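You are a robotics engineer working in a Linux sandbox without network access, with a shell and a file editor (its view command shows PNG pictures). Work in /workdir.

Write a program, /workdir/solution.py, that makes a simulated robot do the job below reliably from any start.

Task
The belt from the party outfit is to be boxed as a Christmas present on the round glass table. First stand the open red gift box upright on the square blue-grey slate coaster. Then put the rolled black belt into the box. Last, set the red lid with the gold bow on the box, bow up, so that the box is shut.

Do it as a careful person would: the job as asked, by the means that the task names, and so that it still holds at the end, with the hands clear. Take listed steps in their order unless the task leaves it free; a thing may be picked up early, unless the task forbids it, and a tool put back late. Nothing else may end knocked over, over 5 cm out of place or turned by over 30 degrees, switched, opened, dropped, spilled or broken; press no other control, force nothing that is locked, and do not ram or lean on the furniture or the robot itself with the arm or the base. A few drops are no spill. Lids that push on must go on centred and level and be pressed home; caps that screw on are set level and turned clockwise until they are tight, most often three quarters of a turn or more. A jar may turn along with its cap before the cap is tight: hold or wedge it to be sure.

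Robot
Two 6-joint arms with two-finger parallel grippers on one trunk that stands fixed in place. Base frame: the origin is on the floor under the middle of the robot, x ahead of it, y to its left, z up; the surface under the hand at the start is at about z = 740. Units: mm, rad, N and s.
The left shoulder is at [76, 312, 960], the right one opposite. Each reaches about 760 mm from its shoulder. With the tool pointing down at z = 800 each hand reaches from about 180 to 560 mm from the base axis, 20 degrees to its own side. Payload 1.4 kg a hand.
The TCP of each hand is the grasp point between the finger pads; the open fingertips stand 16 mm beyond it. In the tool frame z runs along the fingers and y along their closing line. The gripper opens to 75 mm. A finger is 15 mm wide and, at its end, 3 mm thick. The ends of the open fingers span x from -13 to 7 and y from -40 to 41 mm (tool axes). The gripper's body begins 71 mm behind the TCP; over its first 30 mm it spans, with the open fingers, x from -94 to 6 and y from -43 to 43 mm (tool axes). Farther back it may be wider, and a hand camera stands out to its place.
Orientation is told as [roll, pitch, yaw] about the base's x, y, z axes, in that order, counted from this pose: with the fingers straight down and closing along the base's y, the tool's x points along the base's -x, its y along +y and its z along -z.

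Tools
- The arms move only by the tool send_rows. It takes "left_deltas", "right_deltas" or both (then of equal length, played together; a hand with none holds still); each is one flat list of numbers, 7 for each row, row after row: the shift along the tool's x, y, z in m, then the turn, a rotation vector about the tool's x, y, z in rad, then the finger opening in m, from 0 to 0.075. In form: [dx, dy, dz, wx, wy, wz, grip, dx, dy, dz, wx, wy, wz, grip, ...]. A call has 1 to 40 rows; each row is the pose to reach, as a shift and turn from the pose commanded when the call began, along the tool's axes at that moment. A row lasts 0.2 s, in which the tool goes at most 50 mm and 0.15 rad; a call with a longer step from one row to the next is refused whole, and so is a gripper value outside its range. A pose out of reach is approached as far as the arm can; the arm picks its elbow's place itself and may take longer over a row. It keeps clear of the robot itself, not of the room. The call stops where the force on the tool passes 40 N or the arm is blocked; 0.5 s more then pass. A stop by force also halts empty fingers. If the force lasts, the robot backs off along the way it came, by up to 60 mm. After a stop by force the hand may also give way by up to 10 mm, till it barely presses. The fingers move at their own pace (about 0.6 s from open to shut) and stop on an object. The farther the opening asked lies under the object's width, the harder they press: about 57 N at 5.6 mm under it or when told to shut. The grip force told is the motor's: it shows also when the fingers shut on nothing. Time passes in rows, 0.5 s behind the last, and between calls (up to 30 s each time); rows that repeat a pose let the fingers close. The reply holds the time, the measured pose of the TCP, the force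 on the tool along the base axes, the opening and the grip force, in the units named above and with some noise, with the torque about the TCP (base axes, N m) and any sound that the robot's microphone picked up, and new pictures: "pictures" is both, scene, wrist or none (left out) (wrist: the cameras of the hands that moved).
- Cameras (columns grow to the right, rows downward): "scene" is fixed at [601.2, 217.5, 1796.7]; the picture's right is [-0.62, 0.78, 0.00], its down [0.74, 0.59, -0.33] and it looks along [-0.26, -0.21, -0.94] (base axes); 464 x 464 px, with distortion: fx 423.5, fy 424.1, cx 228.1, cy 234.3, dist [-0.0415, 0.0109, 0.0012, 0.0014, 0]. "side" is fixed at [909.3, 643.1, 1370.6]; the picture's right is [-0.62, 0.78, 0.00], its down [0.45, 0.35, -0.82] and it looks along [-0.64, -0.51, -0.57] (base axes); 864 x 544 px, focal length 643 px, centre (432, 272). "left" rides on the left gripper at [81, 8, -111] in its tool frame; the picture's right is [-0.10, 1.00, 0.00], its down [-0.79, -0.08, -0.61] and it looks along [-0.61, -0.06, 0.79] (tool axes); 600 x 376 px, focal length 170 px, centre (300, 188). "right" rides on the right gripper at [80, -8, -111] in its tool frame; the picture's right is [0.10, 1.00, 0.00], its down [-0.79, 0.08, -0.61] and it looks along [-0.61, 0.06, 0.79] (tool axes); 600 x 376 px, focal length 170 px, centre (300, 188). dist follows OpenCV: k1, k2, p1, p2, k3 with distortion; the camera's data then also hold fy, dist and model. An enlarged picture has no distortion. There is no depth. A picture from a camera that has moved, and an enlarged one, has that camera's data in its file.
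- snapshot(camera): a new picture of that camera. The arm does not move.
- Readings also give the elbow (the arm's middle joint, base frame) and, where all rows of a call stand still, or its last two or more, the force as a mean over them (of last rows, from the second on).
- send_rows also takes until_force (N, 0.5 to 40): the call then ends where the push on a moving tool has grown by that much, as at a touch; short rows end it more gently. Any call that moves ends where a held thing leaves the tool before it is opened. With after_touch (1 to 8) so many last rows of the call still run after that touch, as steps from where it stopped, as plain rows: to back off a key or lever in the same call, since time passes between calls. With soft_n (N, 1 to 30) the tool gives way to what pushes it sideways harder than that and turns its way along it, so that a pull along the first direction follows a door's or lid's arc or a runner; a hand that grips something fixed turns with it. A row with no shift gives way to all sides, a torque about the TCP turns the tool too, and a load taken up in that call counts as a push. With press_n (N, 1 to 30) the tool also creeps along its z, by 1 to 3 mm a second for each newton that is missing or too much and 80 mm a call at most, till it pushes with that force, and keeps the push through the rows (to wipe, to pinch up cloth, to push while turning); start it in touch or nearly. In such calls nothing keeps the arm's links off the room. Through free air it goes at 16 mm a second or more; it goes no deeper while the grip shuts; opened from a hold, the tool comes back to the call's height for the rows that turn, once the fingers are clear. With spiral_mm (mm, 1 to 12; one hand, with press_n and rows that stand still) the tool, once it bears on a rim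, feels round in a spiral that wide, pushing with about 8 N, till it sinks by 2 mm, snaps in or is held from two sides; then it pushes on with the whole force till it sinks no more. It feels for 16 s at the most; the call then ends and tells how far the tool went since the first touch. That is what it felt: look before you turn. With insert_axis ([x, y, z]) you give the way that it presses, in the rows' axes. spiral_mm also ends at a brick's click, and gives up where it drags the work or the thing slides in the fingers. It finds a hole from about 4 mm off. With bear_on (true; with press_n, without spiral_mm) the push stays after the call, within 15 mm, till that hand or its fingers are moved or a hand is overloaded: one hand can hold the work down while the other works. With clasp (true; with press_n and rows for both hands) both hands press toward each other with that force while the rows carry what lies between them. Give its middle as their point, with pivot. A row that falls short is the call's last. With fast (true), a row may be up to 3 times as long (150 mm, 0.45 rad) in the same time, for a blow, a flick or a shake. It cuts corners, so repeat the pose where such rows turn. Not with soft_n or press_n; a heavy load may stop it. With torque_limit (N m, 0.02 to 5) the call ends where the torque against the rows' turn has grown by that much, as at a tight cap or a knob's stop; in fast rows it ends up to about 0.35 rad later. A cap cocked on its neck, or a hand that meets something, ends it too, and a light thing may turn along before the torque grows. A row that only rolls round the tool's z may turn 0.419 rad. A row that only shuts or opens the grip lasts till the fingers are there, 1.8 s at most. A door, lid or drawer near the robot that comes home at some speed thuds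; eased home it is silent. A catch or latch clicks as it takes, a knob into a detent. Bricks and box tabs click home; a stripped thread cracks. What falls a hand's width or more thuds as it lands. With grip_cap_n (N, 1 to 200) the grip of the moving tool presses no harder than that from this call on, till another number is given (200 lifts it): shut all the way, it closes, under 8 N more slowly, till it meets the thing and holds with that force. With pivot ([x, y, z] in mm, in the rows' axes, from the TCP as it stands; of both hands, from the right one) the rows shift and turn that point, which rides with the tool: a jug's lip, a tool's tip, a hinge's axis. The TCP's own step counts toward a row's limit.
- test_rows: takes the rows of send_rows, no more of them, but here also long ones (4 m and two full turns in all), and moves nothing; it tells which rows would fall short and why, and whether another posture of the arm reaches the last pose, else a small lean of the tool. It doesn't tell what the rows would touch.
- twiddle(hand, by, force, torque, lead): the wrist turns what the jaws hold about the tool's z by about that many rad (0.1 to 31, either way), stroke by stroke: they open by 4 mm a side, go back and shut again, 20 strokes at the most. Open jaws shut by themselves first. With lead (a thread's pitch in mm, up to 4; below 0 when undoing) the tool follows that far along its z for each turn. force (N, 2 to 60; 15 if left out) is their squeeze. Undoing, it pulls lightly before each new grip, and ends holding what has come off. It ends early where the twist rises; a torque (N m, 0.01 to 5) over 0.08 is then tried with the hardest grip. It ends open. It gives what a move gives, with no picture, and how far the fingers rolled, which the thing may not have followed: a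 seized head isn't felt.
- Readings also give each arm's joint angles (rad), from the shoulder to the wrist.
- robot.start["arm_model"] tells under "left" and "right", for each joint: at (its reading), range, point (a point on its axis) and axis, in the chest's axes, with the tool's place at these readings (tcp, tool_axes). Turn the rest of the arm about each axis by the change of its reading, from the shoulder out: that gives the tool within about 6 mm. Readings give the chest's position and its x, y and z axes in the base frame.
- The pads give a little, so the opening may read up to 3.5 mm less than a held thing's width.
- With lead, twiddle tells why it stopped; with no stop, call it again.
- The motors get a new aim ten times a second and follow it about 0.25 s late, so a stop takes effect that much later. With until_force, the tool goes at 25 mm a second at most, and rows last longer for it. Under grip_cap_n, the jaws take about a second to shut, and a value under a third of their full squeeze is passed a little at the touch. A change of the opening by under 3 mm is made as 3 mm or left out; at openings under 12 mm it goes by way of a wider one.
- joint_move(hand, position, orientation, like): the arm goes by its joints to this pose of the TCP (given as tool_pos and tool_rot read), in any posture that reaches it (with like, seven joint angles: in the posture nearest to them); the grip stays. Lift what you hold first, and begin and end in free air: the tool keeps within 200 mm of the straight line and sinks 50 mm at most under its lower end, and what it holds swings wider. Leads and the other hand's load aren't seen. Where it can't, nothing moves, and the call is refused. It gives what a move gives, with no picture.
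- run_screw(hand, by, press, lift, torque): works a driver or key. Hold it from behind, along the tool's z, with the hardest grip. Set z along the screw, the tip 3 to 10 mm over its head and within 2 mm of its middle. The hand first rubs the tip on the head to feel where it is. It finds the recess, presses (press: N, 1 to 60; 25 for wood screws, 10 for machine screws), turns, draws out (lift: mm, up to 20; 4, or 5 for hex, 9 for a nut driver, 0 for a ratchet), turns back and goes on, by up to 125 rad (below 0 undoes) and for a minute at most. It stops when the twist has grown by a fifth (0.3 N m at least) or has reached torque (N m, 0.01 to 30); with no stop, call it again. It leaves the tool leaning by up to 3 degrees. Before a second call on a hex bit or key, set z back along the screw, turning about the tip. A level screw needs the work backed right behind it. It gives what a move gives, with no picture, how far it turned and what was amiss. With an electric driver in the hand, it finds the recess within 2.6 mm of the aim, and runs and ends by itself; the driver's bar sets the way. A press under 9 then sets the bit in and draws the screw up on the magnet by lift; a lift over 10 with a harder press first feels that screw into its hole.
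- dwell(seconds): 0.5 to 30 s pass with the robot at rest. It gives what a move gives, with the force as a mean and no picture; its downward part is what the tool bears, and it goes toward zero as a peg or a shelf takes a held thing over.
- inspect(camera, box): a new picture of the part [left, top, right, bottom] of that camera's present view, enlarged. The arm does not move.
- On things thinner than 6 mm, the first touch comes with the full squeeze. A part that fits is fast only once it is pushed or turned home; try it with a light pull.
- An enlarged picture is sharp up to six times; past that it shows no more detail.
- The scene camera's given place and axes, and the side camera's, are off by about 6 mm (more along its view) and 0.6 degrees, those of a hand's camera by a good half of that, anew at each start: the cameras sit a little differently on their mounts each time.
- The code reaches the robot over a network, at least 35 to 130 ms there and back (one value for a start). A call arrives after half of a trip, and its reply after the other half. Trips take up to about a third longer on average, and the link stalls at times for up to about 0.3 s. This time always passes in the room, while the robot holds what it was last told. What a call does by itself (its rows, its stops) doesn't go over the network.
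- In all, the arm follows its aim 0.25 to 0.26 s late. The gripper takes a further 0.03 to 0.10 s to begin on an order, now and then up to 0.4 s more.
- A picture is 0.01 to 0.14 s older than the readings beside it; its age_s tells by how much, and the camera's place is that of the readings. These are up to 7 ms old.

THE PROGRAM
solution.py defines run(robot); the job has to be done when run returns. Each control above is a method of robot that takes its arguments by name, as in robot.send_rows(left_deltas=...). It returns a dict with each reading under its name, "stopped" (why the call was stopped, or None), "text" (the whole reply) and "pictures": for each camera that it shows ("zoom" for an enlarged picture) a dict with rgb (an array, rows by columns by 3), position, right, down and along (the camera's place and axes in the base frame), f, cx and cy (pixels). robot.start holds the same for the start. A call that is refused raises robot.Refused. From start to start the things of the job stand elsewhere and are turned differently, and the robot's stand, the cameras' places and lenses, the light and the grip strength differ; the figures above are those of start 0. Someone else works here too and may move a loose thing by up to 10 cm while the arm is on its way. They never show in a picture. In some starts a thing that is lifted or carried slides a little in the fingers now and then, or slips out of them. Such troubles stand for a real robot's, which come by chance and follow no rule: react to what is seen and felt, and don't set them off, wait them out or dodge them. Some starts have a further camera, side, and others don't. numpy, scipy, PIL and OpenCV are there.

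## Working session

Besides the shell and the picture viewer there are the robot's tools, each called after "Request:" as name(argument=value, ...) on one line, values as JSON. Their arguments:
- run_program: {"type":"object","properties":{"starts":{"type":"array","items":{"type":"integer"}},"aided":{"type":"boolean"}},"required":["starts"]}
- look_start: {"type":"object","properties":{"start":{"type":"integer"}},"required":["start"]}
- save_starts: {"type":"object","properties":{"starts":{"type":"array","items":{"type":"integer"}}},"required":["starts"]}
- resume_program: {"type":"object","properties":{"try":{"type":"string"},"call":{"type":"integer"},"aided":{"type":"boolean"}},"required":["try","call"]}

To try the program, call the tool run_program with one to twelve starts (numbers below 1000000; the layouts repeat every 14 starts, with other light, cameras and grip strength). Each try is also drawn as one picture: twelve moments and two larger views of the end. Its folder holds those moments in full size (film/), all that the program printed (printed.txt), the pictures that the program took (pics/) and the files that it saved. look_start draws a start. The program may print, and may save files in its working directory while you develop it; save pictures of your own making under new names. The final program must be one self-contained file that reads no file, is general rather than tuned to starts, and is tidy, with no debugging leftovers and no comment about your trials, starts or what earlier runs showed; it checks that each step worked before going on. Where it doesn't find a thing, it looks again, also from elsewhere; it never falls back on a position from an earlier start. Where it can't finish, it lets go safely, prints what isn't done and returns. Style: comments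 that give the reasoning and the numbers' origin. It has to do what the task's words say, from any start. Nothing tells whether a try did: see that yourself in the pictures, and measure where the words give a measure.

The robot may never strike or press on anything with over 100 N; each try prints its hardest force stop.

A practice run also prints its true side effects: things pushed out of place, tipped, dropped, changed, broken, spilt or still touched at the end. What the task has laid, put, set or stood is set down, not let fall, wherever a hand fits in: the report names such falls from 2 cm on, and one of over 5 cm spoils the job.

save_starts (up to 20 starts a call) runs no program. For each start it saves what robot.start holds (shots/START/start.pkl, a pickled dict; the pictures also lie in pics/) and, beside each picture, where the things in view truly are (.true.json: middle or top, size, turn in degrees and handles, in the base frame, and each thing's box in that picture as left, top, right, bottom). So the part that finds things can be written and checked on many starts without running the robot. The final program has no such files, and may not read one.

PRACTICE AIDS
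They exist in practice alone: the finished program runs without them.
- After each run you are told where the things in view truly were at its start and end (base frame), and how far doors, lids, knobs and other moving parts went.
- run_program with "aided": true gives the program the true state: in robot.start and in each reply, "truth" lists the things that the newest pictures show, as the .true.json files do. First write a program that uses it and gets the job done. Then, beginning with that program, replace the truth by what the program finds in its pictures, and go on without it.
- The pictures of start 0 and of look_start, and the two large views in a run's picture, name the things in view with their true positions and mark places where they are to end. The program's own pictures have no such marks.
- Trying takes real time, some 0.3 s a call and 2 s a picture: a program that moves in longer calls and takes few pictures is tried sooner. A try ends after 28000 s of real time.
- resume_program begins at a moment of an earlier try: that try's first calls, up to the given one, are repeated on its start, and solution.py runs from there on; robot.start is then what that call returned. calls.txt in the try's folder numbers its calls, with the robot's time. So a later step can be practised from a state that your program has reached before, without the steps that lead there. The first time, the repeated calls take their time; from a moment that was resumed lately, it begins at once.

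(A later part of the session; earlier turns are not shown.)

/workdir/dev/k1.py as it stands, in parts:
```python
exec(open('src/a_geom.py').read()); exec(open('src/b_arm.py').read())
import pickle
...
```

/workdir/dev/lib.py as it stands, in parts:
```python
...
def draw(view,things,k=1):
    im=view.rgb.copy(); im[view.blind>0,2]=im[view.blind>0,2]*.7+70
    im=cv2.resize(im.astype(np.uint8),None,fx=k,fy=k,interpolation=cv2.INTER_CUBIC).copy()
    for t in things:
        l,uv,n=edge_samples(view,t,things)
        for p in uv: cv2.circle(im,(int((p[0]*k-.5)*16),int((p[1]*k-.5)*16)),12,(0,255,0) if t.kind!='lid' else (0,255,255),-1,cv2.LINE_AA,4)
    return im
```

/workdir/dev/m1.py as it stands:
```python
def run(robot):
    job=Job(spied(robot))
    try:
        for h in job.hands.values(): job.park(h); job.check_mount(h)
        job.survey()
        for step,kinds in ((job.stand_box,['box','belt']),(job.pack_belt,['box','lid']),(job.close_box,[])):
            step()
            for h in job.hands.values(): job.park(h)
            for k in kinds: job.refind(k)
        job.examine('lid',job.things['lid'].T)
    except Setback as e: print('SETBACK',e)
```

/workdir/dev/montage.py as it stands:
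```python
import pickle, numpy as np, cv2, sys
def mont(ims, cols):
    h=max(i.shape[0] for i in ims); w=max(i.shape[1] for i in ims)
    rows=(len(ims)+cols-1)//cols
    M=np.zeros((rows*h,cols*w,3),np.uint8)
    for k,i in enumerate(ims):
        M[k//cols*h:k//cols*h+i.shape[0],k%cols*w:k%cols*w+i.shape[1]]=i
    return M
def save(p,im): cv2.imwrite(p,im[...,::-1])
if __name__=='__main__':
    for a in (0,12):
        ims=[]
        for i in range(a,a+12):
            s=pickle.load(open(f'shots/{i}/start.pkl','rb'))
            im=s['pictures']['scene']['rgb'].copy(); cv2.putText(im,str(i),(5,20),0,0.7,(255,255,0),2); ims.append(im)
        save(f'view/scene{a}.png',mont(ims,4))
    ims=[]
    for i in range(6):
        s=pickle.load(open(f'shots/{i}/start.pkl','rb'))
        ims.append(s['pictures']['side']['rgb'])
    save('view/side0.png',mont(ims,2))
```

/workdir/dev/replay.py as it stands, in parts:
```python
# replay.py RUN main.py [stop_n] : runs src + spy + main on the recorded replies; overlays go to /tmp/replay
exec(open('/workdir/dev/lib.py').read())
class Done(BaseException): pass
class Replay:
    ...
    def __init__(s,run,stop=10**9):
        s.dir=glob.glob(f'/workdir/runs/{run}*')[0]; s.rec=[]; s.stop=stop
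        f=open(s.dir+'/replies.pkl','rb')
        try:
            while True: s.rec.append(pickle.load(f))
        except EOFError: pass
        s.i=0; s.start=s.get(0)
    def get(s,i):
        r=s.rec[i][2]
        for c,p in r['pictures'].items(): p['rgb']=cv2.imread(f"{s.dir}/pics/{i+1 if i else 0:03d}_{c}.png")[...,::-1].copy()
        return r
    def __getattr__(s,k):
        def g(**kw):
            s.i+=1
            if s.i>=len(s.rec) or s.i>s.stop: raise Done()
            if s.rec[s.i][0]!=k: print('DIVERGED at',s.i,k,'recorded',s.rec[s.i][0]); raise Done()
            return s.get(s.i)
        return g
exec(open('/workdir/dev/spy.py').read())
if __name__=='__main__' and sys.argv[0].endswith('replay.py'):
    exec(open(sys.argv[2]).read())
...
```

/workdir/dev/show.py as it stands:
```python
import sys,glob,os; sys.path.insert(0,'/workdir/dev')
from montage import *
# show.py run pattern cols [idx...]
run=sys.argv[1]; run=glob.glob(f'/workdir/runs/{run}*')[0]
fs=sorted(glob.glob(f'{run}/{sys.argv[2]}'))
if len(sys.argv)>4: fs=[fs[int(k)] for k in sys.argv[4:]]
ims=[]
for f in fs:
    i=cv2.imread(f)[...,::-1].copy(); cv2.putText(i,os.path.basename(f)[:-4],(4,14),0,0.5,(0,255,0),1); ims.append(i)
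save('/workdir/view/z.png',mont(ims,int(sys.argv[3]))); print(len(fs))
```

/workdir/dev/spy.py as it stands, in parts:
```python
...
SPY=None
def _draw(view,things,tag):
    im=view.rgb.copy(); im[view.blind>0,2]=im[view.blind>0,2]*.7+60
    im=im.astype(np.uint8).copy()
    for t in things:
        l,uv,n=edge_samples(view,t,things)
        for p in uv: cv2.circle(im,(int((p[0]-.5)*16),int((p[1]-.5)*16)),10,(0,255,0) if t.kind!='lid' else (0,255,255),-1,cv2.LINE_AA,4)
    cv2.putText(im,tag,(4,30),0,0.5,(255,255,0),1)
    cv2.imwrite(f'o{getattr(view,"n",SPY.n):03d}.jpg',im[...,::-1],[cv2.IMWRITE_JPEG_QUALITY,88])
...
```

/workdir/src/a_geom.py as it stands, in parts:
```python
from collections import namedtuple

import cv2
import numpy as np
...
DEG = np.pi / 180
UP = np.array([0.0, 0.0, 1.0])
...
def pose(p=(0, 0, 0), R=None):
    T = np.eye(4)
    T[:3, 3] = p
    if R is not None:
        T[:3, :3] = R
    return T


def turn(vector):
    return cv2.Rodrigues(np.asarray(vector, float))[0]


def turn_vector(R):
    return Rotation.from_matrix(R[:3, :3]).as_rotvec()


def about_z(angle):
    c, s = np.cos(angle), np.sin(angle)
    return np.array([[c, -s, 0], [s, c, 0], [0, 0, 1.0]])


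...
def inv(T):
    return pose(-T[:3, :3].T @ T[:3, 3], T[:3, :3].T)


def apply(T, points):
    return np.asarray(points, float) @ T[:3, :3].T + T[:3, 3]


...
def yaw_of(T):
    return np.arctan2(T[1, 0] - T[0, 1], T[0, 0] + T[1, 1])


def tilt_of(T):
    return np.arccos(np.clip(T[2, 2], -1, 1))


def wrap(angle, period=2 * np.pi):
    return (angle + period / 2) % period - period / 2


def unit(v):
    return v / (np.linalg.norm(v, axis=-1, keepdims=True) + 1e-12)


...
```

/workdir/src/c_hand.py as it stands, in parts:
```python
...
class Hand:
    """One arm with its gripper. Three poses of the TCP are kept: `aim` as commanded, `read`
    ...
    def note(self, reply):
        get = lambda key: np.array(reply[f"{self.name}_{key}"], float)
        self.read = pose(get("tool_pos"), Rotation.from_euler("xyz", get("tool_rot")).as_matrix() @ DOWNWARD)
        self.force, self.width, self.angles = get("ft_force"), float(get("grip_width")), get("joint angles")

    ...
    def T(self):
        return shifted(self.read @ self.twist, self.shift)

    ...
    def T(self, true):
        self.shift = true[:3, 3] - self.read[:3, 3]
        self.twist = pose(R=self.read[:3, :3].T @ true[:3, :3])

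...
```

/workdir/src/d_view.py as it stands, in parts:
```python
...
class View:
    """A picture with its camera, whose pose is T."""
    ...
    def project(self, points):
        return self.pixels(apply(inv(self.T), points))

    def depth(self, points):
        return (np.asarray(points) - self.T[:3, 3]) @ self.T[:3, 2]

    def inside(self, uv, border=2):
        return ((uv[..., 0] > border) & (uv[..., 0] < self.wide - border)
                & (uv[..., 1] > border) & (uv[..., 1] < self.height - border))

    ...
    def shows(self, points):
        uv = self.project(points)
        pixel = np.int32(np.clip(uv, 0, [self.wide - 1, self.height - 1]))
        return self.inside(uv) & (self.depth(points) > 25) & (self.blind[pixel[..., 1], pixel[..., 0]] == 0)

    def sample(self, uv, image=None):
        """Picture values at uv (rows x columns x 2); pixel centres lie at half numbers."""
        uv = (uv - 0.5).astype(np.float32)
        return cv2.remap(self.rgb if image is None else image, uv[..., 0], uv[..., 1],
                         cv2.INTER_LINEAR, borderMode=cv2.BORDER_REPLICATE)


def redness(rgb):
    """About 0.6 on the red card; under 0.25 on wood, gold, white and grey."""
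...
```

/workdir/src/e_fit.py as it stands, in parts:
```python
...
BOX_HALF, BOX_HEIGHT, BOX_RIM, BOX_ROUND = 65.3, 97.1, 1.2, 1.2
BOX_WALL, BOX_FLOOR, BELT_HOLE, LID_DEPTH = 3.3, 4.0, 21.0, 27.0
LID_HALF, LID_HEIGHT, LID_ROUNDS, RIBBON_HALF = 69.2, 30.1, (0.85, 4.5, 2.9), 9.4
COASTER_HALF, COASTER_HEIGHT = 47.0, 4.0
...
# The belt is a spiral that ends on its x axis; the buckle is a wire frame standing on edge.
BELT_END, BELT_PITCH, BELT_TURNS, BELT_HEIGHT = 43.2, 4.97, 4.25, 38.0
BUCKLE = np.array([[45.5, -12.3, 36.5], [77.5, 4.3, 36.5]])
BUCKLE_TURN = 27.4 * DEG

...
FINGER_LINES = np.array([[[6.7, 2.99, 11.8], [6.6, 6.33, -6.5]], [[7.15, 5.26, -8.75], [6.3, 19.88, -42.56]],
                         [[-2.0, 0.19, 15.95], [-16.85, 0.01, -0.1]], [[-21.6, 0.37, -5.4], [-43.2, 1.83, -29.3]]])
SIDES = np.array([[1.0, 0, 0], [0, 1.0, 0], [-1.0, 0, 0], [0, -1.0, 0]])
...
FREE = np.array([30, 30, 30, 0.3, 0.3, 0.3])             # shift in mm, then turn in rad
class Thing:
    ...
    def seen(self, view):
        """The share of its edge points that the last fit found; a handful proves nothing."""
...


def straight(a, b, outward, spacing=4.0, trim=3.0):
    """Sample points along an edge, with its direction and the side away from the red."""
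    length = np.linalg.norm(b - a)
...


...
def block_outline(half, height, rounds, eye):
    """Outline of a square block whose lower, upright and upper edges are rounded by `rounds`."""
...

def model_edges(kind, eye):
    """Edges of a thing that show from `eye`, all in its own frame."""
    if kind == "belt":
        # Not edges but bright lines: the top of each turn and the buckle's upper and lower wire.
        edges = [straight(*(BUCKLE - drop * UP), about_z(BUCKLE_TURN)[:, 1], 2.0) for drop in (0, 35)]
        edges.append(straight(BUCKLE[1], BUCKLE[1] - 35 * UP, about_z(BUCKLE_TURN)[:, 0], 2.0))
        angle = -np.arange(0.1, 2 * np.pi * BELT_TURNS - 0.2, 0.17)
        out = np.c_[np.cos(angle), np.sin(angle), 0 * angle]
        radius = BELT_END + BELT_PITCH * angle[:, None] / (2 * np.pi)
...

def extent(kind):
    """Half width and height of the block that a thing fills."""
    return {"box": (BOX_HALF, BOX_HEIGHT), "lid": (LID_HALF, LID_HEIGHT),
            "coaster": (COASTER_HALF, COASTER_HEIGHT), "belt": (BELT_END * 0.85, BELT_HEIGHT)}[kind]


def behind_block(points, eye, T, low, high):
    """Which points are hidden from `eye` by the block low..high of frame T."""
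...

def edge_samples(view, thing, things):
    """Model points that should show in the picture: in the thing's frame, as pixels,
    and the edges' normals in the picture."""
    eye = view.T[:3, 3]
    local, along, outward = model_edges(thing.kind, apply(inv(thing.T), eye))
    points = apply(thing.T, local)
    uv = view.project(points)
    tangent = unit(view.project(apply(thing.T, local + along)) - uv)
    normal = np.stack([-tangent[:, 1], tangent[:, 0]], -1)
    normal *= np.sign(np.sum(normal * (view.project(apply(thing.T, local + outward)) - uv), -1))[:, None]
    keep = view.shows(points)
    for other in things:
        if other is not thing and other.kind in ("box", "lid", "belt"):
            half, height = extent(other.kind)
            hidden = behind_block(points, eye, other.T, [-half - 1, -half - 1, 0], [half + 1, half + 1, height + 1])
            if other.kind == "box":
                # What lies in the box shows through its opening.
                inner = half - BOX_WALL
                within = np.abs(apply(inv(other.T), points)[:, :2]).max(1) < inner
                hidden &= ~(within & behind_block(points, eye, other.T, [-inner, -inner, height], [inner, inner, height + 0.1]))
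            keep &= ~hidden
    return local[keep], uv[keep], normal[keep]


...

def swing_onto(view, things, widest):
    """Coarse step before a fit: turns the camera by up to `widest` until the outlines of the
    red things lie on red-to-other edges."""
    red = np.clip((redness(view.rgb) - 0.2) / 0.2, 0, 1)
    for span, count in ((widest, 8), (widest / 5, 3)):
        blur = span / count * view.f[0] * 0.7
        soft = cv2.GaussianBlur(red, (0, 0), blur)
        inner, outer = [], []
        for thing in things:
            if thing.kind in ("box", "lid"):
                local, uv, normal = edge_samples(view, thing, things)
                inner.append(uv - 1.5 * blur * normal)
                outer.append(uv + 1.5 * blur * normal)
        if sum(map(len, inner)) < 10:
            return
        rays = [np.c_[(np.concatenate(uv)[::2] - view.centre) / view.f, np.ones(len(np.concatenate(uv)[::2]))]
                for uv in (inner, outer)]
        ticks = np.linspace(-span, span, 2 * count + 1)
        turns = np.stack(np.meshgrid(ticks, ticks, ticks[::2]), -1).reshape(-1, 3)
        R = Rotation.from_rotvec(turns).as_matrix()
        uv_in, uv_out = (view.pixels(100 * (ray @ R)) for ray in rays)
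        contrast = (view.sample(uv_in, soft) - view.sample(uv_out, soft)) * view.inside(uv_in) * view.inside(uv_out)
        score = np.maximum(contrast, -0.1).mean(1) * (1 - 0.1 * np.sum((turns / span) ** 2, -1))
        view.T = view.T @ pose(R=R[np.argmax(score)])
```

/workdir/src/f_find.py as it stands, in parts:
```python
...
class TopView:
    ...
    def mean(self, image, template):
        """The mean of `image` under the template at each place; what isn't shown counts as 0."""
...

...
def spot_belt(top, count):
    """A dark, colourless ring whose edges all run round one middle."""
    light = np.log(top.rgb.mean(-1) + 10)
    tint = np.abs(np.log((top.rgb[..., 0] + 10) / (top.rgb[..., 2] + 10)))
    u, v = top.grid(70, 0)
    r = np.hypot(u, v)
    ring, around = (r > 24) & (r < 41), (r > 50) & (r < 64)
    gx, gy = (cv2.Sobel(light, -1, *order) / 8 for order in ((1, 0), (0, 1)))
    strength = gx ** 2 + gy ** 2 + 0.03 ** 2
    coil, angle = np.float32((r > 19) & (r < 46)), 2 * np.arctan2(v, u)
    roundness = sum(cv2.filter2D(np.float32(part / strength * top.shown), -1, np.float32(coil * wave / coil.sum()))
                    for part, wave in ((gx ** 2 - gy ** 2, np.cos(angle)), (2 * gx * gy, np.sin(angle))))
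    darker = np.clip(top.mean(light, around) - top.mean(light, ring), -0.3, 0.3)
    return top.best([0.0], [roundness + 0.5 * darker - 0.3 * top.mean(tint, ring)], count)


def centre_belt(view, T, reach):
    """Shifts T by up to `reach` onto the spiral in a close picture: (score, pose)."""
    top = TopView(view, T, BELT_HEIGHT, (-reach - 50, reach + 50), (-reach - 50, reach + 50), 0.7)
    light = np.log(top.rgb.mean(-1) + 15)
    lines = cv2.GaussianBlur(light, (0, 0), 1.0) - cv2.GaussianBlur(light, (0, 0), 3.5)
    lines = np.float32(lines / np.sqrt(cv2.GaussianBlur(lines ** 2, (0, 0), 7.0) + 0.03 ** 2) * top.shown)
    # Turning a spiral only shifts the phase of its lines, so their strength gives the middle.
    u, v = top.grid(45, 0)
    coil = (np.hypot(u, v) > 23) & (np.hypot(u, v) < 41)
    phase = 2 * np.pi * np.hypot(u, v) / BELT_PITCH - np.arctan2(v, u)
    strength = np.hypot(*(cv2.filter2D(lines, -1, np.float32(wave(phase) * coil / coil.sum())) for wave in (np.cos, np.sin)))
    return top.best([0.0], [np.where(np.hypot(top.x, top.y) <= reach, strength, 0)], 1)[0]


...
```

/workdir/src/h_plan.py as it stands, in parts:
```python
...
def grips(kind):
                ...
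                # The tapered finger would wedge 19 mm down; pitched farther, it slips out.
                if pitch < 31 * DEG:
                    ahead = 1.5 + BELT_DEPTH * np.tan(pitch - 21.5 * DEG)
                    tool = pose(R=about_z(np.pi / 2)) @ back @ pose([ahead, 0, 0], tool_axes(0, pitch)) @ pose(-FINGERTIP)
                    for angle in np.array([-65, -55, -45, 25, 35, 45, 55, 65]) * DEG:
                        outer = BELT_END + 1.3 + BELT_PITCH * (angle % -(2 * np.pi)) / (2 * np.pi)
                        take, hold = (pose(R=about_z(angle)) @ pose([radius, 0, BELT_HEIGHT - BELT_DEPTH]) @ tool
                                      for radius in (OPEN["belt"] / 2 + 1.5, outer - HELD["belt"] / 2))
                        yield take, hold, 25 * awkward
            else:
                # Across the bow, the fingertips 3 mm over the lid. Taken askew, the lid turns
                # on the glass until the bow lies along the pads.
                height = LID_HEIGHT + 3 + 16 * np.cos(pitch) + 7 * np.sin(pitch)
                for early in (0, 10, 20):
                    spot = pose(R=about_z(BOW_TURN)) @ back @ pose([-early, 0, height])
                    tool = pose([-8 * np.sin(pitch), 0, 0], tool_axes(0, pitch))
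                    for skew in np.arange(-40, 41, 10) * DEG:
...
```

Request:
run_program(starts=[0], aided=true)

```text
start 0: the program ran to its end; ended at 69 s after 55 calls; force stops 0; side effects: belt is still touched; picture: runs/018_start0/film.png
truly, at the start (base frame, mm): gift box middle [577.0, 167.0, 788.0], turned -95.0 degrees; slate coaster middle [418.0, 142.0, 742.0], turned -42.0 degrees; rolled belt middle [326.0, -240.0, 759.0], turned -99.0 degrees; gift box top [577.0, 167.0, 744.0], turned -95.0 degrees; gift box lid middle [517.0, -132.0, 766.0], turned 68.0 degrees
truly, at the end (base frame, mm): gift box middle [417.0, 143.0, 793.0], turned -129.0 degrees; slate coaster middle [418.0, 142.0, 742.0], turned -42.0 degrees; rolled belt middle [319.0, -241.0, 779.0], turned -99.0 degrees; gift box top [417.0, 143.0, 749.0], turned -129.0 degrees; gift box lid middle [517.0, -132.0, 766.0], turned 68.0 degrees
 true [420.0, 143.0, 819.0] y-128.0 t1 foot 769.0
 28 watch_load l dE [ 1.4 -0.5 -3.8] 0.8 E [-3.4  0.3 -6.1] [-0.8  1.4  1.5] | box:174of182/137of228 coa:9of44/0of0 sp [0.5 0.5 1.8 0.4 0.3 0.2]
      load [415.3 143.  767.5] y51.7 t0.8 true [420.0, 143.0, 819.0] y-128.0 t1 foot 769.0
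 29 go l err [-3.4  0.9 -3.8] 0.6 F[-1.   0.7  0.9]
 30 go l err [-2.3  0.1 -1.6] 0.4 F[-4.5  0.9 -2.8]
 31 go l err [-1.2  0.9 -0.9] 0.3 F[-2.7 -0.7 -3.4]
 32 go l err [ 1.1 -0.5  0.8] 0.3 F[ 1.  -0.3 -1. ]
 34 watch_load l dE [ 0.2 -1.  -0.4] 0.3 E [-3.2 -0.7 -6.5] [-0.5  1.3  1.7] | box:175of183/138of228 coa:6of45/0of0 sp [0.5 0.5 1.9 0.4 0.4 0.2]
      load [415.7 139.6 756.5] y51.1 t0.4 true [420.0, 141.0, 808.0] y-129.0 t0 foot 759.0
 35 go l err [-0.8  1.7  1.2] 0.4 F[-0.5  0.1  3.1]
 37 go l err [-0.3  0.  -2.5] 0.4 F[ 0.6 -0.5 -2.1]
 38 go l err [2.  0.  0.6] 0.7 F[3.7 0.7 0.5]
 39 examine box [412.5 142.  739.4] y51.4 t0.0 | box:298of304 coa:22of98
 39 refind box [413.  142.3 743.9] y51.4 t0.0 true [417.0, 143.0, 793.0] y-129.0 t0 foot 745.0
 40 examine belt [ 325.4 -222.7  736.4] y-100.7 t0.3 | bel:182of201
 40 refind belt [ 326.5 -221.1  740. ] y-100.7 t0.0 true [326.0, -240.0, 759.0] y-99.0 t1 foot 739.0
 40 choose belt right c2.9 pitch 30 m0.41/0.56 skew 0 seat [411.7 153.5 747.9] y-85.6 t0.0
 41 go r err [1.1 0.2 0.6] 0.2 F[ 0.1 -1.1  2.6]
 43 sight r dE [ 1.4 -2.8  0.1] 3.3 E [ 1.4 -2.8  0.1] [-2.4  2.2 -0.4] | lid:51of97/3of8 box:161of304/0of0 bel:133of209/135of209 sp [2.  1.3 0.5 0.1 0.2 0.3]
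 43 choose belt right c2.8 pitch 30 m0.37/0.61 skew 0 seat [411.7 153.5 747.9] y-85.6 t0.0
 44 go r err [-4.  -0.3 -2.5] 0.9 F[-1.3 -0.4  1.6]
 46 sight r dE [ 2.1 -1.7 -1. ] 0.6 E [ 3.5 -4.5 -1. ] [-2.7  2.1 -0.9] | lid:10of85/0of17 box:79of304/0of0 bel:102of197/102of197 sp [2.6 2.4 0.6 0.1 0.3 0.4]
 47 go r err [-2.1 -0.3 -1.3] 0.3 F[ 0.2 -1.   1.4]
 48 go r err [-0.7  0.3 -1.4] 0.3 F[ 0.5 -1.2 -0.5]
 49 go r err [ 0.9 -1.  -0.2] 0.1 F[ 1.3  1.6 -3.9]
 50 go r err [ 1.7 -0.5  2. ] 0.4 F[ 3.2  1.  -1.7]
 51 go r err [-0.6  0.3 -0.5] 0.4 F[-1.  -0.1  2.1]
 53 check_load d [-5.1  0.4  0.8] [ 1.3 -2.7  0.3] w37.3 | bel:95of164 [ 333.7 -225.8  740.1] y-100.0 t3.0 true [326.0, -241.0, 759.0] y-99.0 t1 foot 739.0
 54 go r err [-6.3 -0.6 -4.3] 1.3 F[ 0.6 -0.6 -4.5]
 55 check_load d [ 1.6 -1.6 -0.4] [ 2.7 -1.8  0.2] w37.3 | bel:80of166 [ 324.6 -228.   760.5] y-99.5 t5.7 true [319.0, -241.0, 779.0] y-99.0 t2 foot 757.0
SETBACK held like this, the belt can't be put in its place
```

```bash
cd /workdir; head -3 runs/018_start0/printed.txt | cut -c1-150; grep check_mount runs/018_start0/printed.txt; python3 dev/show.py 018_start0 'o0[45]*.jpg' 2 1 2 3 4 5 6
```

```text
  1 go l err [0.1 0.5 0.4] 0.3 F[2.8 1.6 2.9]
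  3 check_mount left [-5.2 -1.5 -0.9] | fin:82of89 fin:87of89
  4 go r err [0.3 1.4 0.6] 0.2 F[ 4.4 -3.2  2.7]
  3 check_mount left [-5.2 -1.5 -0.9] | fin:82of89 fin:87of89
  6 check_mount right [ 5.1  1.9 -3. ] | fin:84of89 fin:86of89
6
```

View /workdir/view/z.png

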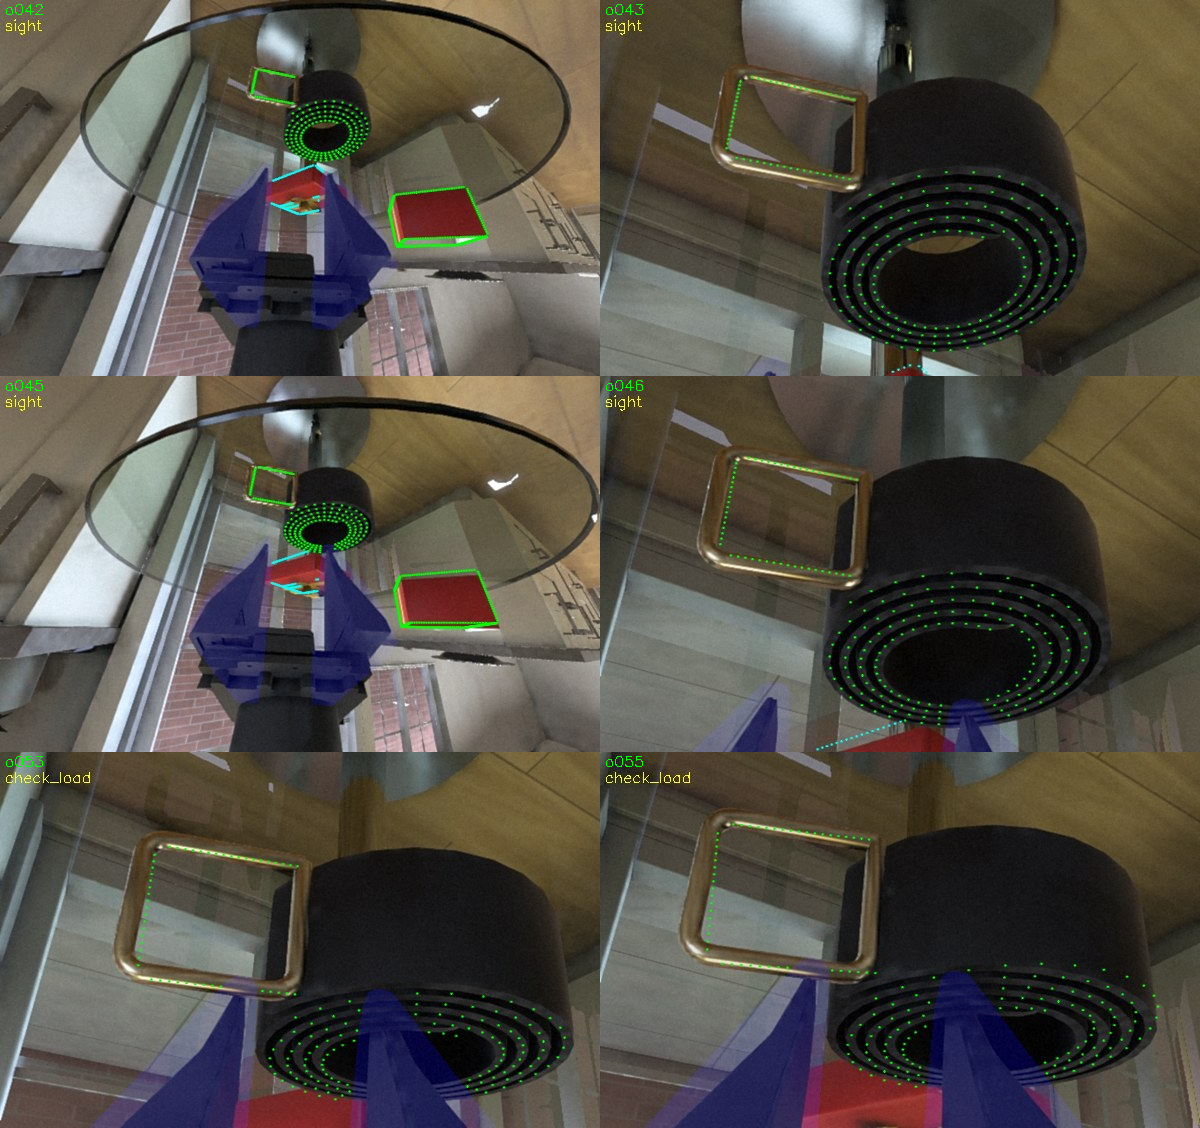

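```bash
cd /workdir; cat > /tmp/collect.py <<'E'
import sys
exec(open('/workdir/dev/replay.py').read().split("if __name__")[0])
import io,contextlib
run_,main=sys.argv[1:3]
exec(open(main).read())
OUT=[]
_f2=fit
def fit(views,things,loose,reaches):
    who=_tb.extract_stack()[-2].name
    pre=[t.T.copy() for t in things if t.kind=='belt']; V=views[-1].T.copy()
    sp=_f2(views,things,loose,reaches)
    for t in things:
        if t.kind=='belt' and t.due[views[-1]]>40 and who in('sight','check_load','examine'):
            v=views[-1]; import copy; c=copy.copy(v); c.rgb=v.rgb.astype(np.uint8)
            rec=(run_,v.n,who,c,t.T.copy(),t.found[v],dict(SPY.truth['belt']))
            if OUT and OUT[-1][1]==v.n:
                if OUT[-1][5]<rec[5]: OUT[-1]=rec
            else: OUT.append(rec)
    return sp
os.makedirs('/tmp/replay',exist_ok=True); os.chdir('/tmp/replay')
with contextlib.redirect_stdout(io.StringIO()):
    try: run(Replay(run_))
    except Done: pass
pickle.dump([(a,b,c,vars(v),*r) for a,b,c,v,*r in OUT],open(f'/workdir/dev/belt_{run_}.pkl','wb')); print(run_,len(OUT))
E
sed -i 's/yield take, hold, 25 \* awkward/yield take, hold, 25 * awkward/' src/h_plan.py
(python3 /tmp/collect.py 017_start2 dev/m5.py; python3 /tmp/collect.py 018_start0 dev/m1.py) & (python3 /tmp/collect.py 017_start3 dev/m5.py; python3 /tmp/collect.py 017_start4 dev/m5.py); wait
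```

```text
[ WARN:0@5.801] global loadsave.cpp:275 findDecoder imread_('/workdir/runs/017_start2/pics/012_right.png'): can't open/read file: check file path/integrity
Traceback (most recent call last):
  File "/tmp/collect.py", line 22, in <module>
    try: run(Replay(run_))
         ~~~^^^^^^^^^^^^^^
  File "<string>", line 20, in run
  File "<string>", line 49, in g
  File "/workdir/src/i_room.py", line 139, in sight
    wide = self.picture(hand.name)
  File "<string>", line 34, in _picture
  File "/workdir/src/i_room.py", line 41, in picture
    view = View(self.robot.snapshot(camera=camera)["pictures"][camera])
                ~~~~~~~~~~~~~~~~~~~^^^^^^^^^^^^^^^
  File "<string>", line 17, in g
  File "<string>", line 22, in g
  File "<string>", line 15, in get
TypeError: 'NoneType' object is not subscriptable
[ WARN:0@6.037] global loadsave.cpp:275 findDecoder imread_('/workdir/runs/017_start3/pics/012_right.png'): can't open/read file: check file path/integrity
Traceback (most recent call last):
  File "/tmp/collect.py", line 22, in <module>
    try: run(Replay(run_))
         ~~~^^^^^^^^^^^^^^
  File "<string>", line 20, in run
  File "<string>", line 49, in g
  File "/workdir/src/i_room.py", line 139, in sight
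    wide = self.picture(hand.name)
  File "<string>", line 34, in _picture
  File "/workdir/src/i_room.py", line 41, in picture
    view = View(self.robot.snapshot(camera=camera)["pictures"][camera])
                ~~~~~~~~~~~~~~~~~~~^^^^^^^^^^^^^^^
  File "<string>", line 17, in g
  File "<string>", line 22, in g
  File "<string>", line 15, in get
TypeError: 'NoneType' object is not subscriptable
[ WARN:0@0.311] global loadsave.cpp:275 findDecoder imread_('/workdir/runs/018_start0/pics/004_zoom.png'): can't open/read file: check file path/integrity
Traceback (most recent call last):
  File "/tmp/collect.py", line 22, in <module>
    try: run(Replay(run_))
         ~~~^^^^^^^^^^^^^^
  File "<string>", line 4, in run
  File "<string>", line 49, in g
  File "/workdir/src/i_room.py", line 63, in check_mount
    view = View(self.robot.inspect(camera=hand.name, box=box)["pictures"]["zoom"])
                ~~~~~~~~~~~~~~~~~~^^^^^^^^^^^^^^^^^^^^^^^^^^^
  File "<string>", line 17, in g
  File "<string>", line 22, in g
  File "<string>", line 15, in get
TypeError: 'NoneType' object is not subscriptable
[ WARN:0@5.823] global loadsave.cpp:275 findDecoder imread_('/workdir/runs/017_start4/pics/012_right.png'): can't open/read file: check file path/integrity
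Traceback (most recent call last):
  File "/tmp/collect.py", line 22, in <module>
    try: run(Replay(run_))
         ~~~^^^^^^^^^^^^^^
  File "<string>", line 20, in run
  File "<string>", line 49, in g
  File "/workdir/src/i_room.py", line 139, in sight
    wide = self.picture(hand.name)
  File "<string>", line 34, in _picture
  File "/workdir/src/i_room.py", line 41, in picture
    view = View(self.robot.snapshot(camera=camera)["pictures"][camera])
                ~~~~~~~~~~~~~~~~~~~^^^^^^^^^^^^^^^
  File "<string>", line 17, in g
  File "<string>", line 22, in g
  File "<string>", line 15, in get
TypeError: 'NoneType' object is not subscriptable
```

```bash
cd /workdir; python3 - <<'E'
s=open('dev/replay.py').read()
s=s.replace("        s.i=0; s.start=s.get(0)\n","        s.files=iter(sorted(f for f in glob.glob(s.dir+'/pics/*.png') if not os.path.basename(f).startswith('000')))\n        s.i=0; s.start=s.get(0)\n")
s=s.replace('''cv2.imread(f"{s.dir}/pics/{i+1 if i else 0:03d}_{c}.png")''','''cv2.imread(next(s.files) if i else f"{s.dir}/pics/000_{c}.png")''')
open('dev/replay.py','w').write(s)
E
cp /tmp/collect.py dev/collect.py
(python3 /tmp/collect.py 017_start2 dev/m5.py; python3 /tmp/collect.py 018_start0 dev/m1.py) 2>&1 | tail -4 & (python3 /tmp/collect.py 017_start3 dev/m5.py; python3 /tmp/collect.py 017_start4 dev/m5.py) 2>&1 | tail -4; wait
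```

```text
017_start3 13
017_start4 10
017_start2 30
018_start0 6
```

```bash
cd /workdir; python3 - <<'E'
s=open('dev/replay.py').read()
s=s.replace("""            s.i+=1
            if s.i>=len""","""            MOVE=('send_rows','joint_move')
            if k in MOVE and s.i+1<len(s.rec) and s.rec[s.i+1][0] not in MOVE: return s.moved
            while k not in MOVE and s.i+1<len(s.rec) and s.rec[s.i+1][0] in MOVE:
                s.i+=1; s.moved=s.rec[s.i][2]
                for h in HANDS:
                    h.note(s.moved)
                    if h.load: h.load.T=h.T@h.hold
            s.i+=1
            if s.i<len(s.rec) and s.rec[s.i][0] in MOVE: s.moved=s.rec[s.i][2]; return s.moved
            if s.i>=len""")
s=s.replace("exec(open('/workdir/dev/spy.py').read())","HANDS=[]; _hi=Hand.__init__\ndef _hinit(s,*a): _hi(s,*a); HANDS.append(s)\nHand.__init__=_hinit\nexec(open('/workdir/dev/spy.py').read())")
open('dev/replay.py','w').write(s)
E
git status 2>/dev/null | head -1; sed -i 's/yield take, hold, 25 \* awkward/yield take, hold, 25 * awkward/' src/h_plan.py
(python3 /tmp/collect.py 017_start2 dev/m5.py; python3 /tmp/collect.py 018_start0 dev/m1.py) 2>&1 | tail -4 & (python3 /tmp/collect.py 017_start3 dev/m5.py; python3 /tmp/collect.py 017_start4 dev/m5.py) 2>&1 | tail -4; wait
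```

```text
017_start2 48
018_start0 6
017_start3 51
017_start4 48
```

```bash
cd /workdir; cp -r src /tmp/src_bak; python3 - <<'E'
s=open('src/e_fit.py').read()
a=s.index('def model_edges(')
b=s.index('def extent(')
s=s[:a]+'''def coil(angle):
    """Points on the foot of the belt's middle line, with its direction and the way outward."""
    out = np.c_[np.cos(angle), np.sin(angle), 0 * angle]
    return out * (BELT_END + BELT_PITCH * angle[:, None] / (2 * np.pi)), np.cross(UP, out), out


def belt_edges(eye):
    """The tops of the turns, the outline of the outermost one, and the buckle's wire."""
    foot, along, out = coil(-np.arange(0.1, 2 * np.pi * BELT_TURNS - 0.2, 0.17))
    lines = [(foot + BELT_HEIGHT * UP, along, out)]
    # The strap's end and its loop bulge out near the buckle, so the outline leaves that part out.
    foot, along, out = coil(-np.arange(0.5, 2 * np.pi - 0.2, 0.06))
    foot = foot + BELT_THICK / 2 * out
    facing = np.sum((eye - foot) * out, -1) > 0
    outline = [(foot[facing], along[facing], out[facing])]
    outline += [straight(foot[k], foot[k] + BELT_HEIGHT * UP, out[k], 2.5) for k in np.flatnonzero(facing[1:] != facing[:-1])]
    across, drop = about_z(BUCKLE_TURN)[:, 1], BUCKLE_HEIGHT * UP
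    wires = [straight(a, b, across, 2.0, 5.0) for a, b in (BUCKLE, BUCKLE - drop, (BUCKLE[1], BUCKLE[1] - drop))]
    hidden = [behind_block(wire[0], eye, np.eye(4), [-42, -42, 0], [42, 42, BELT_HEIGHT]) for wire in wires]
    return {"line": lines, "dark": outline, "wire": [[part[~hid] for part in wire] for wire, hid in zip(wires, hidden)]}


def model_edges(kind, eye):
    """Edges of a thing that show from `eye`, all in its own frame, by their look."""
    if kind == "belt":
        return belt_edges(eye)
    if kind == "finger":
        return {"dark": [straight(*line, out * SIDES[1], 1.2, 1.0) for line, out in zip(FINGER_LINES, (1, 1, -1, -1))]}
    if kind == "coaster":
        return {"step": block_outline(COASTER_HALF, COASTER_HEIGHT, [0.5] * 3, eye)}
    if kind == "box":
        edges = block_outline(BOX_HALF, BOX_HEIGHT, [BOX_ROUND] * 3, eye)
        # The red card ends at the inside of the rim, where the white lining begins.
        inner = BOX_HALF - BOX_RIM
        if eye[2] > BOX_HEIGHT + 5:
            edges += [straight(inner * (n - t) + BOX_HEIGHT * UP, inner * (n + t) + BOX_HEIGHT * UP, -n)
                      for n, t in zip(SIDES, np.roll(SIDES, -1, axis=0))]
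    else:
        edges = block_outline(LID_HALF, LID_HEIGHT, LID_ROUNDS, eye)
        # The flat ribbon runs along the lid's y axis; the bow hides its middle.
        if eye[2] > LID_HEIGHT + 20:
            edges += [straight(*np.array([[x * RIBBON_HALF, y * far, LID_HEIGHT + 0.4] for far in (24, 66)]), -x * SIDES[0])
                      for x in (-1, 1) for y in (-1, 1)]
    return {"red": edges}


'''+s[b:]
a=s.index('def edge_samples(')
b=s.index('def swing_onto(')
s=s[:a]+'''def unhidden(thing, points, eye, things):
    """Which of a thing's points no other thing hides from `eye`."""
    clear = np.ones(len(points), bool)
    for other in things:
        if other is not thing and other.kind in ("box", "lid", "belt"):
            half, height = extent(other.kind)
            hidden = behind_block(points, eye, other.T, [-half - 1, -half - 1, 0], [half + 1, half + 1, height + 1])
            if other.kind == "box":
                # What lies in the box shows through its opening.
                inner = half - BOX_WALL
                within = np.abs(apply(inv(other.T), points)[:, :2]).max(1) < inner
                hidden &= ~(within & behind_block(points, eye, other.T, [-inner, -inner, height], [inner, inner, height + 0.1]))
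            clear &= ~hidden
    return clear


def edge_samples(view, thing, things):
    """Model points that should show in the picture, for each look: in the thing's frame, as
    pixels, the edges' normals in the picture, and the pixels per mm along these."""
    eye = view.T[:3, 3]
    for look, edges in model_edges(thing.kind, apply(inv(thing.T), eye)).items():
        if not edges:
            continue
        local, along, outward = map(np.concatenate, zip(*edges))
        points = apply(thing.T, local)
        uv = view.project(points)
        tangent = unit(view.project(apply(thing.T, local + along)) - uv)
        normal = np.stack([-tangent[:, 1], tangent[:, 0]], -1)
        spread = np.sum(normal * (view.project(apply(thing.T, local + outward)) - uv), -1)
        # The tops of the belt's turns are flat strips, which a low camera sees foreshortened.
        scale = np.abs(spread) if look == "line" else view.f[0] / np.maximum(view.depth(points), 1)
        keep = view.shows(points) & unhidden(thing, points, eye, things) & (scale > (0.8 if look in ("line", "wire") else 0))
        if keep.sum() >= 5:
            yield look, local[keep], uv[keep], (normal * np.sign(spread)[:, None])[keep], scale[keep]


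def edge_strength(look, colour):
    """How strongly each sample of some colour profiles shows an edge, in units of the least
    strength that stands out from a picture's grain. Profiles run outward."""
    def slope(values, blur, order=1):
        return ndimage.gaussian_filter1d(values, blur, axis=1, order=order)

    if look == "line":
        return -slope(np.log(colour.mean(-1) + 15), 3.6, 2) / 0.002
    if look == "wire":
        # Shiny metal may be brighter or darker than its background, but has an edge on each side.
        change, half = np.linalg.norm(slope(np.log(colour + 15), 1.5), axis=-1), int(round(BUCKLE_WIRE / 2 / 0.25))
        return np.sqrt(np.roll(change, half, axis=1) * np.roll(change, -half, axis=1)) / 0.025
    if look == "dark":
        return slope(np.log(colour.mean(-1) + 10), 2.0) / 0.012
    if look == "step":
        return np.linalg.norm(slope(colour, 2.0), axis=-1)
    # Red minus green is linear in the pixel values, so blur does not shift its edge.
    red = redness(colour)
    inner, outer = ndimage.maximum_filter1d(red, 7, axis=1, origin=3), ndimage.minimum_filter1d(red, 7, axis=1, origin=-3)
    strength = -slope(colour[..., 0] - colour[..., 1], 1.6) / 1.5
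    return np.where((inner > 0.16) & (outer < 0.33) & (inner > outer + 0.1), strength, np.minimum(strength, 0.99))


def find_edges(view, look, uv, normal, reach, scale):
    """Searches `reach` pixels to either side of each point: (the edge's offset, whether found)."""
    # Lines and wires have a known width and are sampled every 0.25 mm; edges every half pixel.
    pace = 0.25 * scale if look in ("line", "wire") else np.full(len(uv), 0.5)
    count = int(np.max(reach / pace)) + 14
    steps = pace[:, None] * np.arange(-count, count + 1)
    line = uv[:, None] + steps[..., None] * normal[:, None]
    across = normal[:, None, ::-1] * [-1, 1]
    strength = edge_strength(look, sum(view.sample(line + k * across) for k in (-1.0, 0.0, 1.0)) / 3)
    peak = (strength >= np.roll(strength, 1, axis=1)) & (strength > np.roll(strength, -1, axis=1))
    # Among edges that are strong enough, the nearest is the likeliest.
    out = np.abs(steps) / reach[:, None]
    score = np.minimum(strength, 4 + 0.1 * strength) * peak * (out <= 1) * (1 - 0.5 * out ** 2) * view.inside(line)
    rows, best = np.arange(len(uv)), np.clip(np.argmax(score, axis=1), 1, 2 * count - 1)
    a, b, c = (strength[rows, best + k] for k in (-1, 0, 1))
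    fine = np.clip(0.5 * (a - c) / np.minimum(a - 2 * b + c, -1e-6), -0.5, 0.5)
    return steps[rows, best] + pace * fine, score[rows, best] > 1


def fit(views, things, loose, reaches):
    """Moves things and cameras until the models lie on the pictures' edges.

    `loose` lists what may move, as (members, sigma): each group moves as one, about its first
    member, and sigma is what is to be expected (shifts in mm, then turns in rad). `reaches`
    are the search widths in mm, round by round. Each thing then has, per view, `due` (edge
    points that should show) and `found` (those that were found in place)."""
    slot = {id(m): k for k, (members, _) in enumerate(loose) for m in members}
    leaders = [members[0] for members, _ in loose]
    firsts = [m.T.copy() for m in leaders]
    stiffness = np.concatenate([sigma for _, sigma in loose]) ** -2.0
    for reach_mm in reaches:
        marks = []
        for view, thing in product(views, things):
            for look, local, uv, normal, scale in edge_samples(view, thing, things):
                # The belt's turns are 5 mm apart, so a wider search would jump to the next one.
                if look != "line" or reach_mm <= 2.5:
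                    reach = np.maximum(2.0, scale * reach_mm)
                    offset, found = find_edges(view, look, uv, normal, reach, scale)
                    marks.append((view, thing, local, uv + offset[:, None] * normal, normal, found, reach, scale))
        for tighten in (1.0, 0.6, 0.4, 0.3, 0.3):
            H = np.diag(stiffness)
            drift = [[*(m.T[:3, 3] - T[:3, 3]), *turn_vector(m.T @ inv(T))] for m, T in zip(leaders, firsts)]
            g = -stiffness * np.concatenate(drift)
            for thing in things:
                thing.due, thing.found = dict.fromkeys(views, 0), dict.fromkeys(views, 0)
            for view, thing, local, mark, normal, found, reach, scale in marks:
                points = apply(thing.T, local)
                uv = view.project(points)
                miss = np.sum((mark - uv) * normal, -1)
                noise = np.hypot(0.4, 0.25 * scale)     # px: the edge finder's and the model's
                # Errors along one edge go together, so each point counts as 3 times that noise.
                weight = found / (1 + (miss / np.maximum(noise, 0.5 * tighten * reach)) ** 2) ** 2 / (3 * noise) ** 2
                pull = np.stack([np.sum((view.project(points + 0.1 * e) - uv) * normal, -1) for e in np.eye(3)], -1) * 10
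                J = np.zeros((len(points), len(loose), 6))
                for member, sign in ((thing, 1), (view, -1)):
                    if id(member) in slot:
                        k = slot[id(member)]
                        J[:, k] += sign * np.hstack([pull, np.cross(points - leaders[k].T[:3, 3], pull)])
                J = J.reshape(len(points), -1)
                H += J.T @ (weight[:, None] * J)
                g += J.T @ (weight * miss)
                thing.due[view] += len(points)
                thing.found[view] += np.sum(found & (np.abs(miss) < 2 * noise))
            for (members, _), step in zip(loose, np.linalg.solve(H, g).reshape(-1, 6)):
                pivot = members[0].T[:3, 3]
                motion = pose(pivot + step[:3], turn(step[3:])) @ pose(-pivot)
                for m in members:
                    m.T = motion @ m.T
    return np.sqrt(np.diag(np.linalg.inv(H))).reshape(-1, 6)


'''+s[b:]
s=s.replace('''            if thing.kind in ("box", "lid"):
                local, uv, normal = edge_samples(view, thing, things)
                inner.append(uv - 1.5 * blur * normal)
                outer.append(uv + 1.5 * blur * normal)
''','''            for look, _, uv, normal, _ in edge_samples(view, thing, things):
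                if look == "red":
                    inner.append(uv - 1.5 * blur * normal)
                    outer.append(uv + 1.5 * blur * normal)
''')
s=s.replace('''BELT_END, BELT_PITCH, BELT_TURNS, BELT_HEIGHT = 43.2, 4.97, 4.25, 38.0
''','''BELT_END, BELT_PITCH, BELT_TURNS, BELT_HEIGHT, BELT_THICK = 43.2, 4.97, 4.25, 38.0, 3.0
''').replace("BUCKLE_TURN = 27.4 * DEG","BUCKLE_TURN, BUCKLE_HEIGHT, BUCKLE_WIRE = 27.4 * DEG, 35.0, 4.5")
open('src/e_fit.py','w').write(s)
s=open('src/a_geom.py').read()
s=s.replace("from collections import namedtuple\n","from collections import namedtuple\nfrom itertools import product\n")
open('src/a_geom.py','w').write(s)
s=open('src/f_find.py').read()
s=s.replace("    coil, angle = np.float32","    turns, angle = np.float32").replace("np.float32(coil * wave / coil.sum())","np.float32(turns * wave / turns.sum())")
s=s.replace("    coil = (np.hypot(u, v) > 23)","    turns = (np.hypot(u, v) > 23)").replace("wave(phase) * coil / coil.sum()","wave(phase) * turns / turns.sum()")
open('src/f_find.py','w').write(s)
for f in ('dev/spy.py','dev/lib.py'):
    s=open(f).read()
    s=s.replace("        l,uv,n=edge_samples(view,t,things)\n        for p in uv:","        for p in [p for e in edge_samples(view,t,things) for p in e[2]]:")
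    open(f,'w').write(s)
E
cat > dev/b1.py <<'E'
exec(open('/workdir/dev/lib.py').read())
def load():
    D=[]
    for f in sorted(glob.glob('dev/belt_*.pkl')):
        for run,n,who,v,T,found,tr in pickle.load(open(f,'rb')):
            V=View.__new__(View); V.__dict__.update(v); V.rgb=V.rgb.astype(np.float32); D.append((run,n,who,V,T,tr))
    return D
if __name__=='__main__':
  for a in sys.argv[1:]: exec(a)
  D=load(); res={}; ims=[]
  for k,(run,n,who,V,T,tr) in enumerate(D):
    if k%2 and '018' not in run: continue
    t=Thing('belt',T); fit([V],[t],[([t],FREE)],(6,4,2.5,1.5,1,1))
    res.setdefault(who+' seen',[]).append(t.seen(V)); res.setdefault(who+' dyaw',[]).append(wrap(yaw_of(t.T)-tr['yaw']*DEG)/DEG); res.setdefault(who+' tilt',[]).append(tilt_of(t.T)/DEG)
    res.setdefault(who+' dz',[]).append(t.T[2,3]-T[2,3])
    for look,l,uv,nm,sc in edge_samples(V,t,[t]):
        off,fo=find_edges(V,look,uv,nm,np.maximum(2,2.2*sc),sc); mm=off/sc
        if look=='wire':
            end=np.hypot(*(l[:,:2]-BUCKLE[1,:2]).T)<.1
            for name,m,d in (('end',end,about_z(BUCKLE_TURN)[:,0]),('top',~end&(l[:,2]>20),UP),('bot',~end&(l[:,2]<20),UP)):
                g=np.sum((V.project(apply(t.T,l+d))-uv)*nm,-1)/sc; m=m&fo&(np.abs(g)>.6)
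                if m.sum()>5: res.setdefault(who+' '+name,[]).append(np.median(mm[m]/g[m]))
        elif look=='dark':
            for name,m in (('foot',l[:,2]<.1),('side',l[:,2]>.1)):
                if (m&fo).sum()>5: res.setdefault(who+' '+name,[]).append(np.median(mm[m&fo]))
        res.setdefault(who+' ok '+look,[]).append(np.mean(fo&(np.abs(off)<2*np.hypot(.4,.25*sc))))
    if '018' in run or k%24==2: ims.append(draw(V,[t]))
  for k in sorted(res): print(f'{k:22s} n{len(res[k]):3d}',np.percentile(res[k],[0,25,50,75,100]))
  save('view/z.png',mont([i for i in ims if i.shape[1]==600][:9],3))
E
python3 dev/b1.py
```

```text
check_load bot         n  7 [-0.23 -0.07  0.01  0.1   0.12]
check_load dyaw        n 30 [-5.9  -1.37 -0.21  3.78 11.76]
check_load dz          n 30 [-7.09  4.2   5.48  6.71 16.39]
check_load end         n 12 [-0.28 -0.04  0.02  0.08  0.38]
check_load foot        n 29 [-0.71 -0.05 -0.02  0.02  0.08]
check_load ok dark     n 30 [0.3  0.71 0.84 0.89 0.98]
check_load ok line     n 30 [0.14 0.22 0.28 0.3  0.58]
check_load ok wire     n 28 [0.   0.67 0.82 0.91 1.  ]
check_load seen        n 30 [0.42 0.47 0.52 0.58 0.72]
check_load side        n 30 [-0.14 -0.03  0.01  0.08  1.24]
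check_load tilt        n 30 [ 0.04  1.24  2.    2.9  12.01]
check_load top         n 16 [-0.31 -0.07 -0.02  0.02  0.2 ]
examine dyaw           n 20 [-1.49 -0.39 -0.07  1.66  3.27]
examine dz             n 20 [-72.79 -46.96 -22.87 -14.14  -0.46]
examine end            n  1 [0.02 0.02 0.02 0.02 0.02]
examine foot           n 20 [-0.71 -0.13 -0.03  0.02  0.23]
examine ok dark        n 20 [0.45 0.57 0.64 0.79 0.85]
examine ok line        n 20 [0.24 0.34 0.38 0.57 0.97]
examine ok wire        n 20 [0.51 0.75 0.75 0.83 0.94]
examine seen           n 20 [0.47 0.54 0.58 0.65 0.85]
examine side           n 20 [-0.81 -0.19 -0.05  0.48  0.69]
examine tilt           n 20 [ 0.22  2.24  6.61  7.3  12.78]
sight bot              n  4 [-0.02  0.    0.09  0.19  0.28]
sight dyaw             n 30 [-2.23 -0.29  0.39  1.08  2.5 ]
sight dz               n 30 [-0.14  3.31  4.4   5.6   7.58]
sight end              n 15 [-0.19 -0.05 -0.03  0.01  0.19]
sight foot             n 30 [-0.7  -0.07 -0.04 -0.01  0.1 ]
sight ok dark          n 30 [0.57 0.78 0.86 0.91 0.98]
sight ok line          n 30 [0.16 0.24 0.28 0.32 0.64]
sight ok wire          n 30 [0.52 0.74 0.85 0.9  1.  ]
sight seen             n 30 [0.46 0.51 0.53 0.56 0.72]
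sight side             n 30 [-0.04  0.02  0.08  0.16  0.41]
sight tilt             n 30 [0.37 0.98 1.48 2.59 5.61]
sight top              n 11 [-1.4  -0.2  -0.03  0.04  2.4 ]
```

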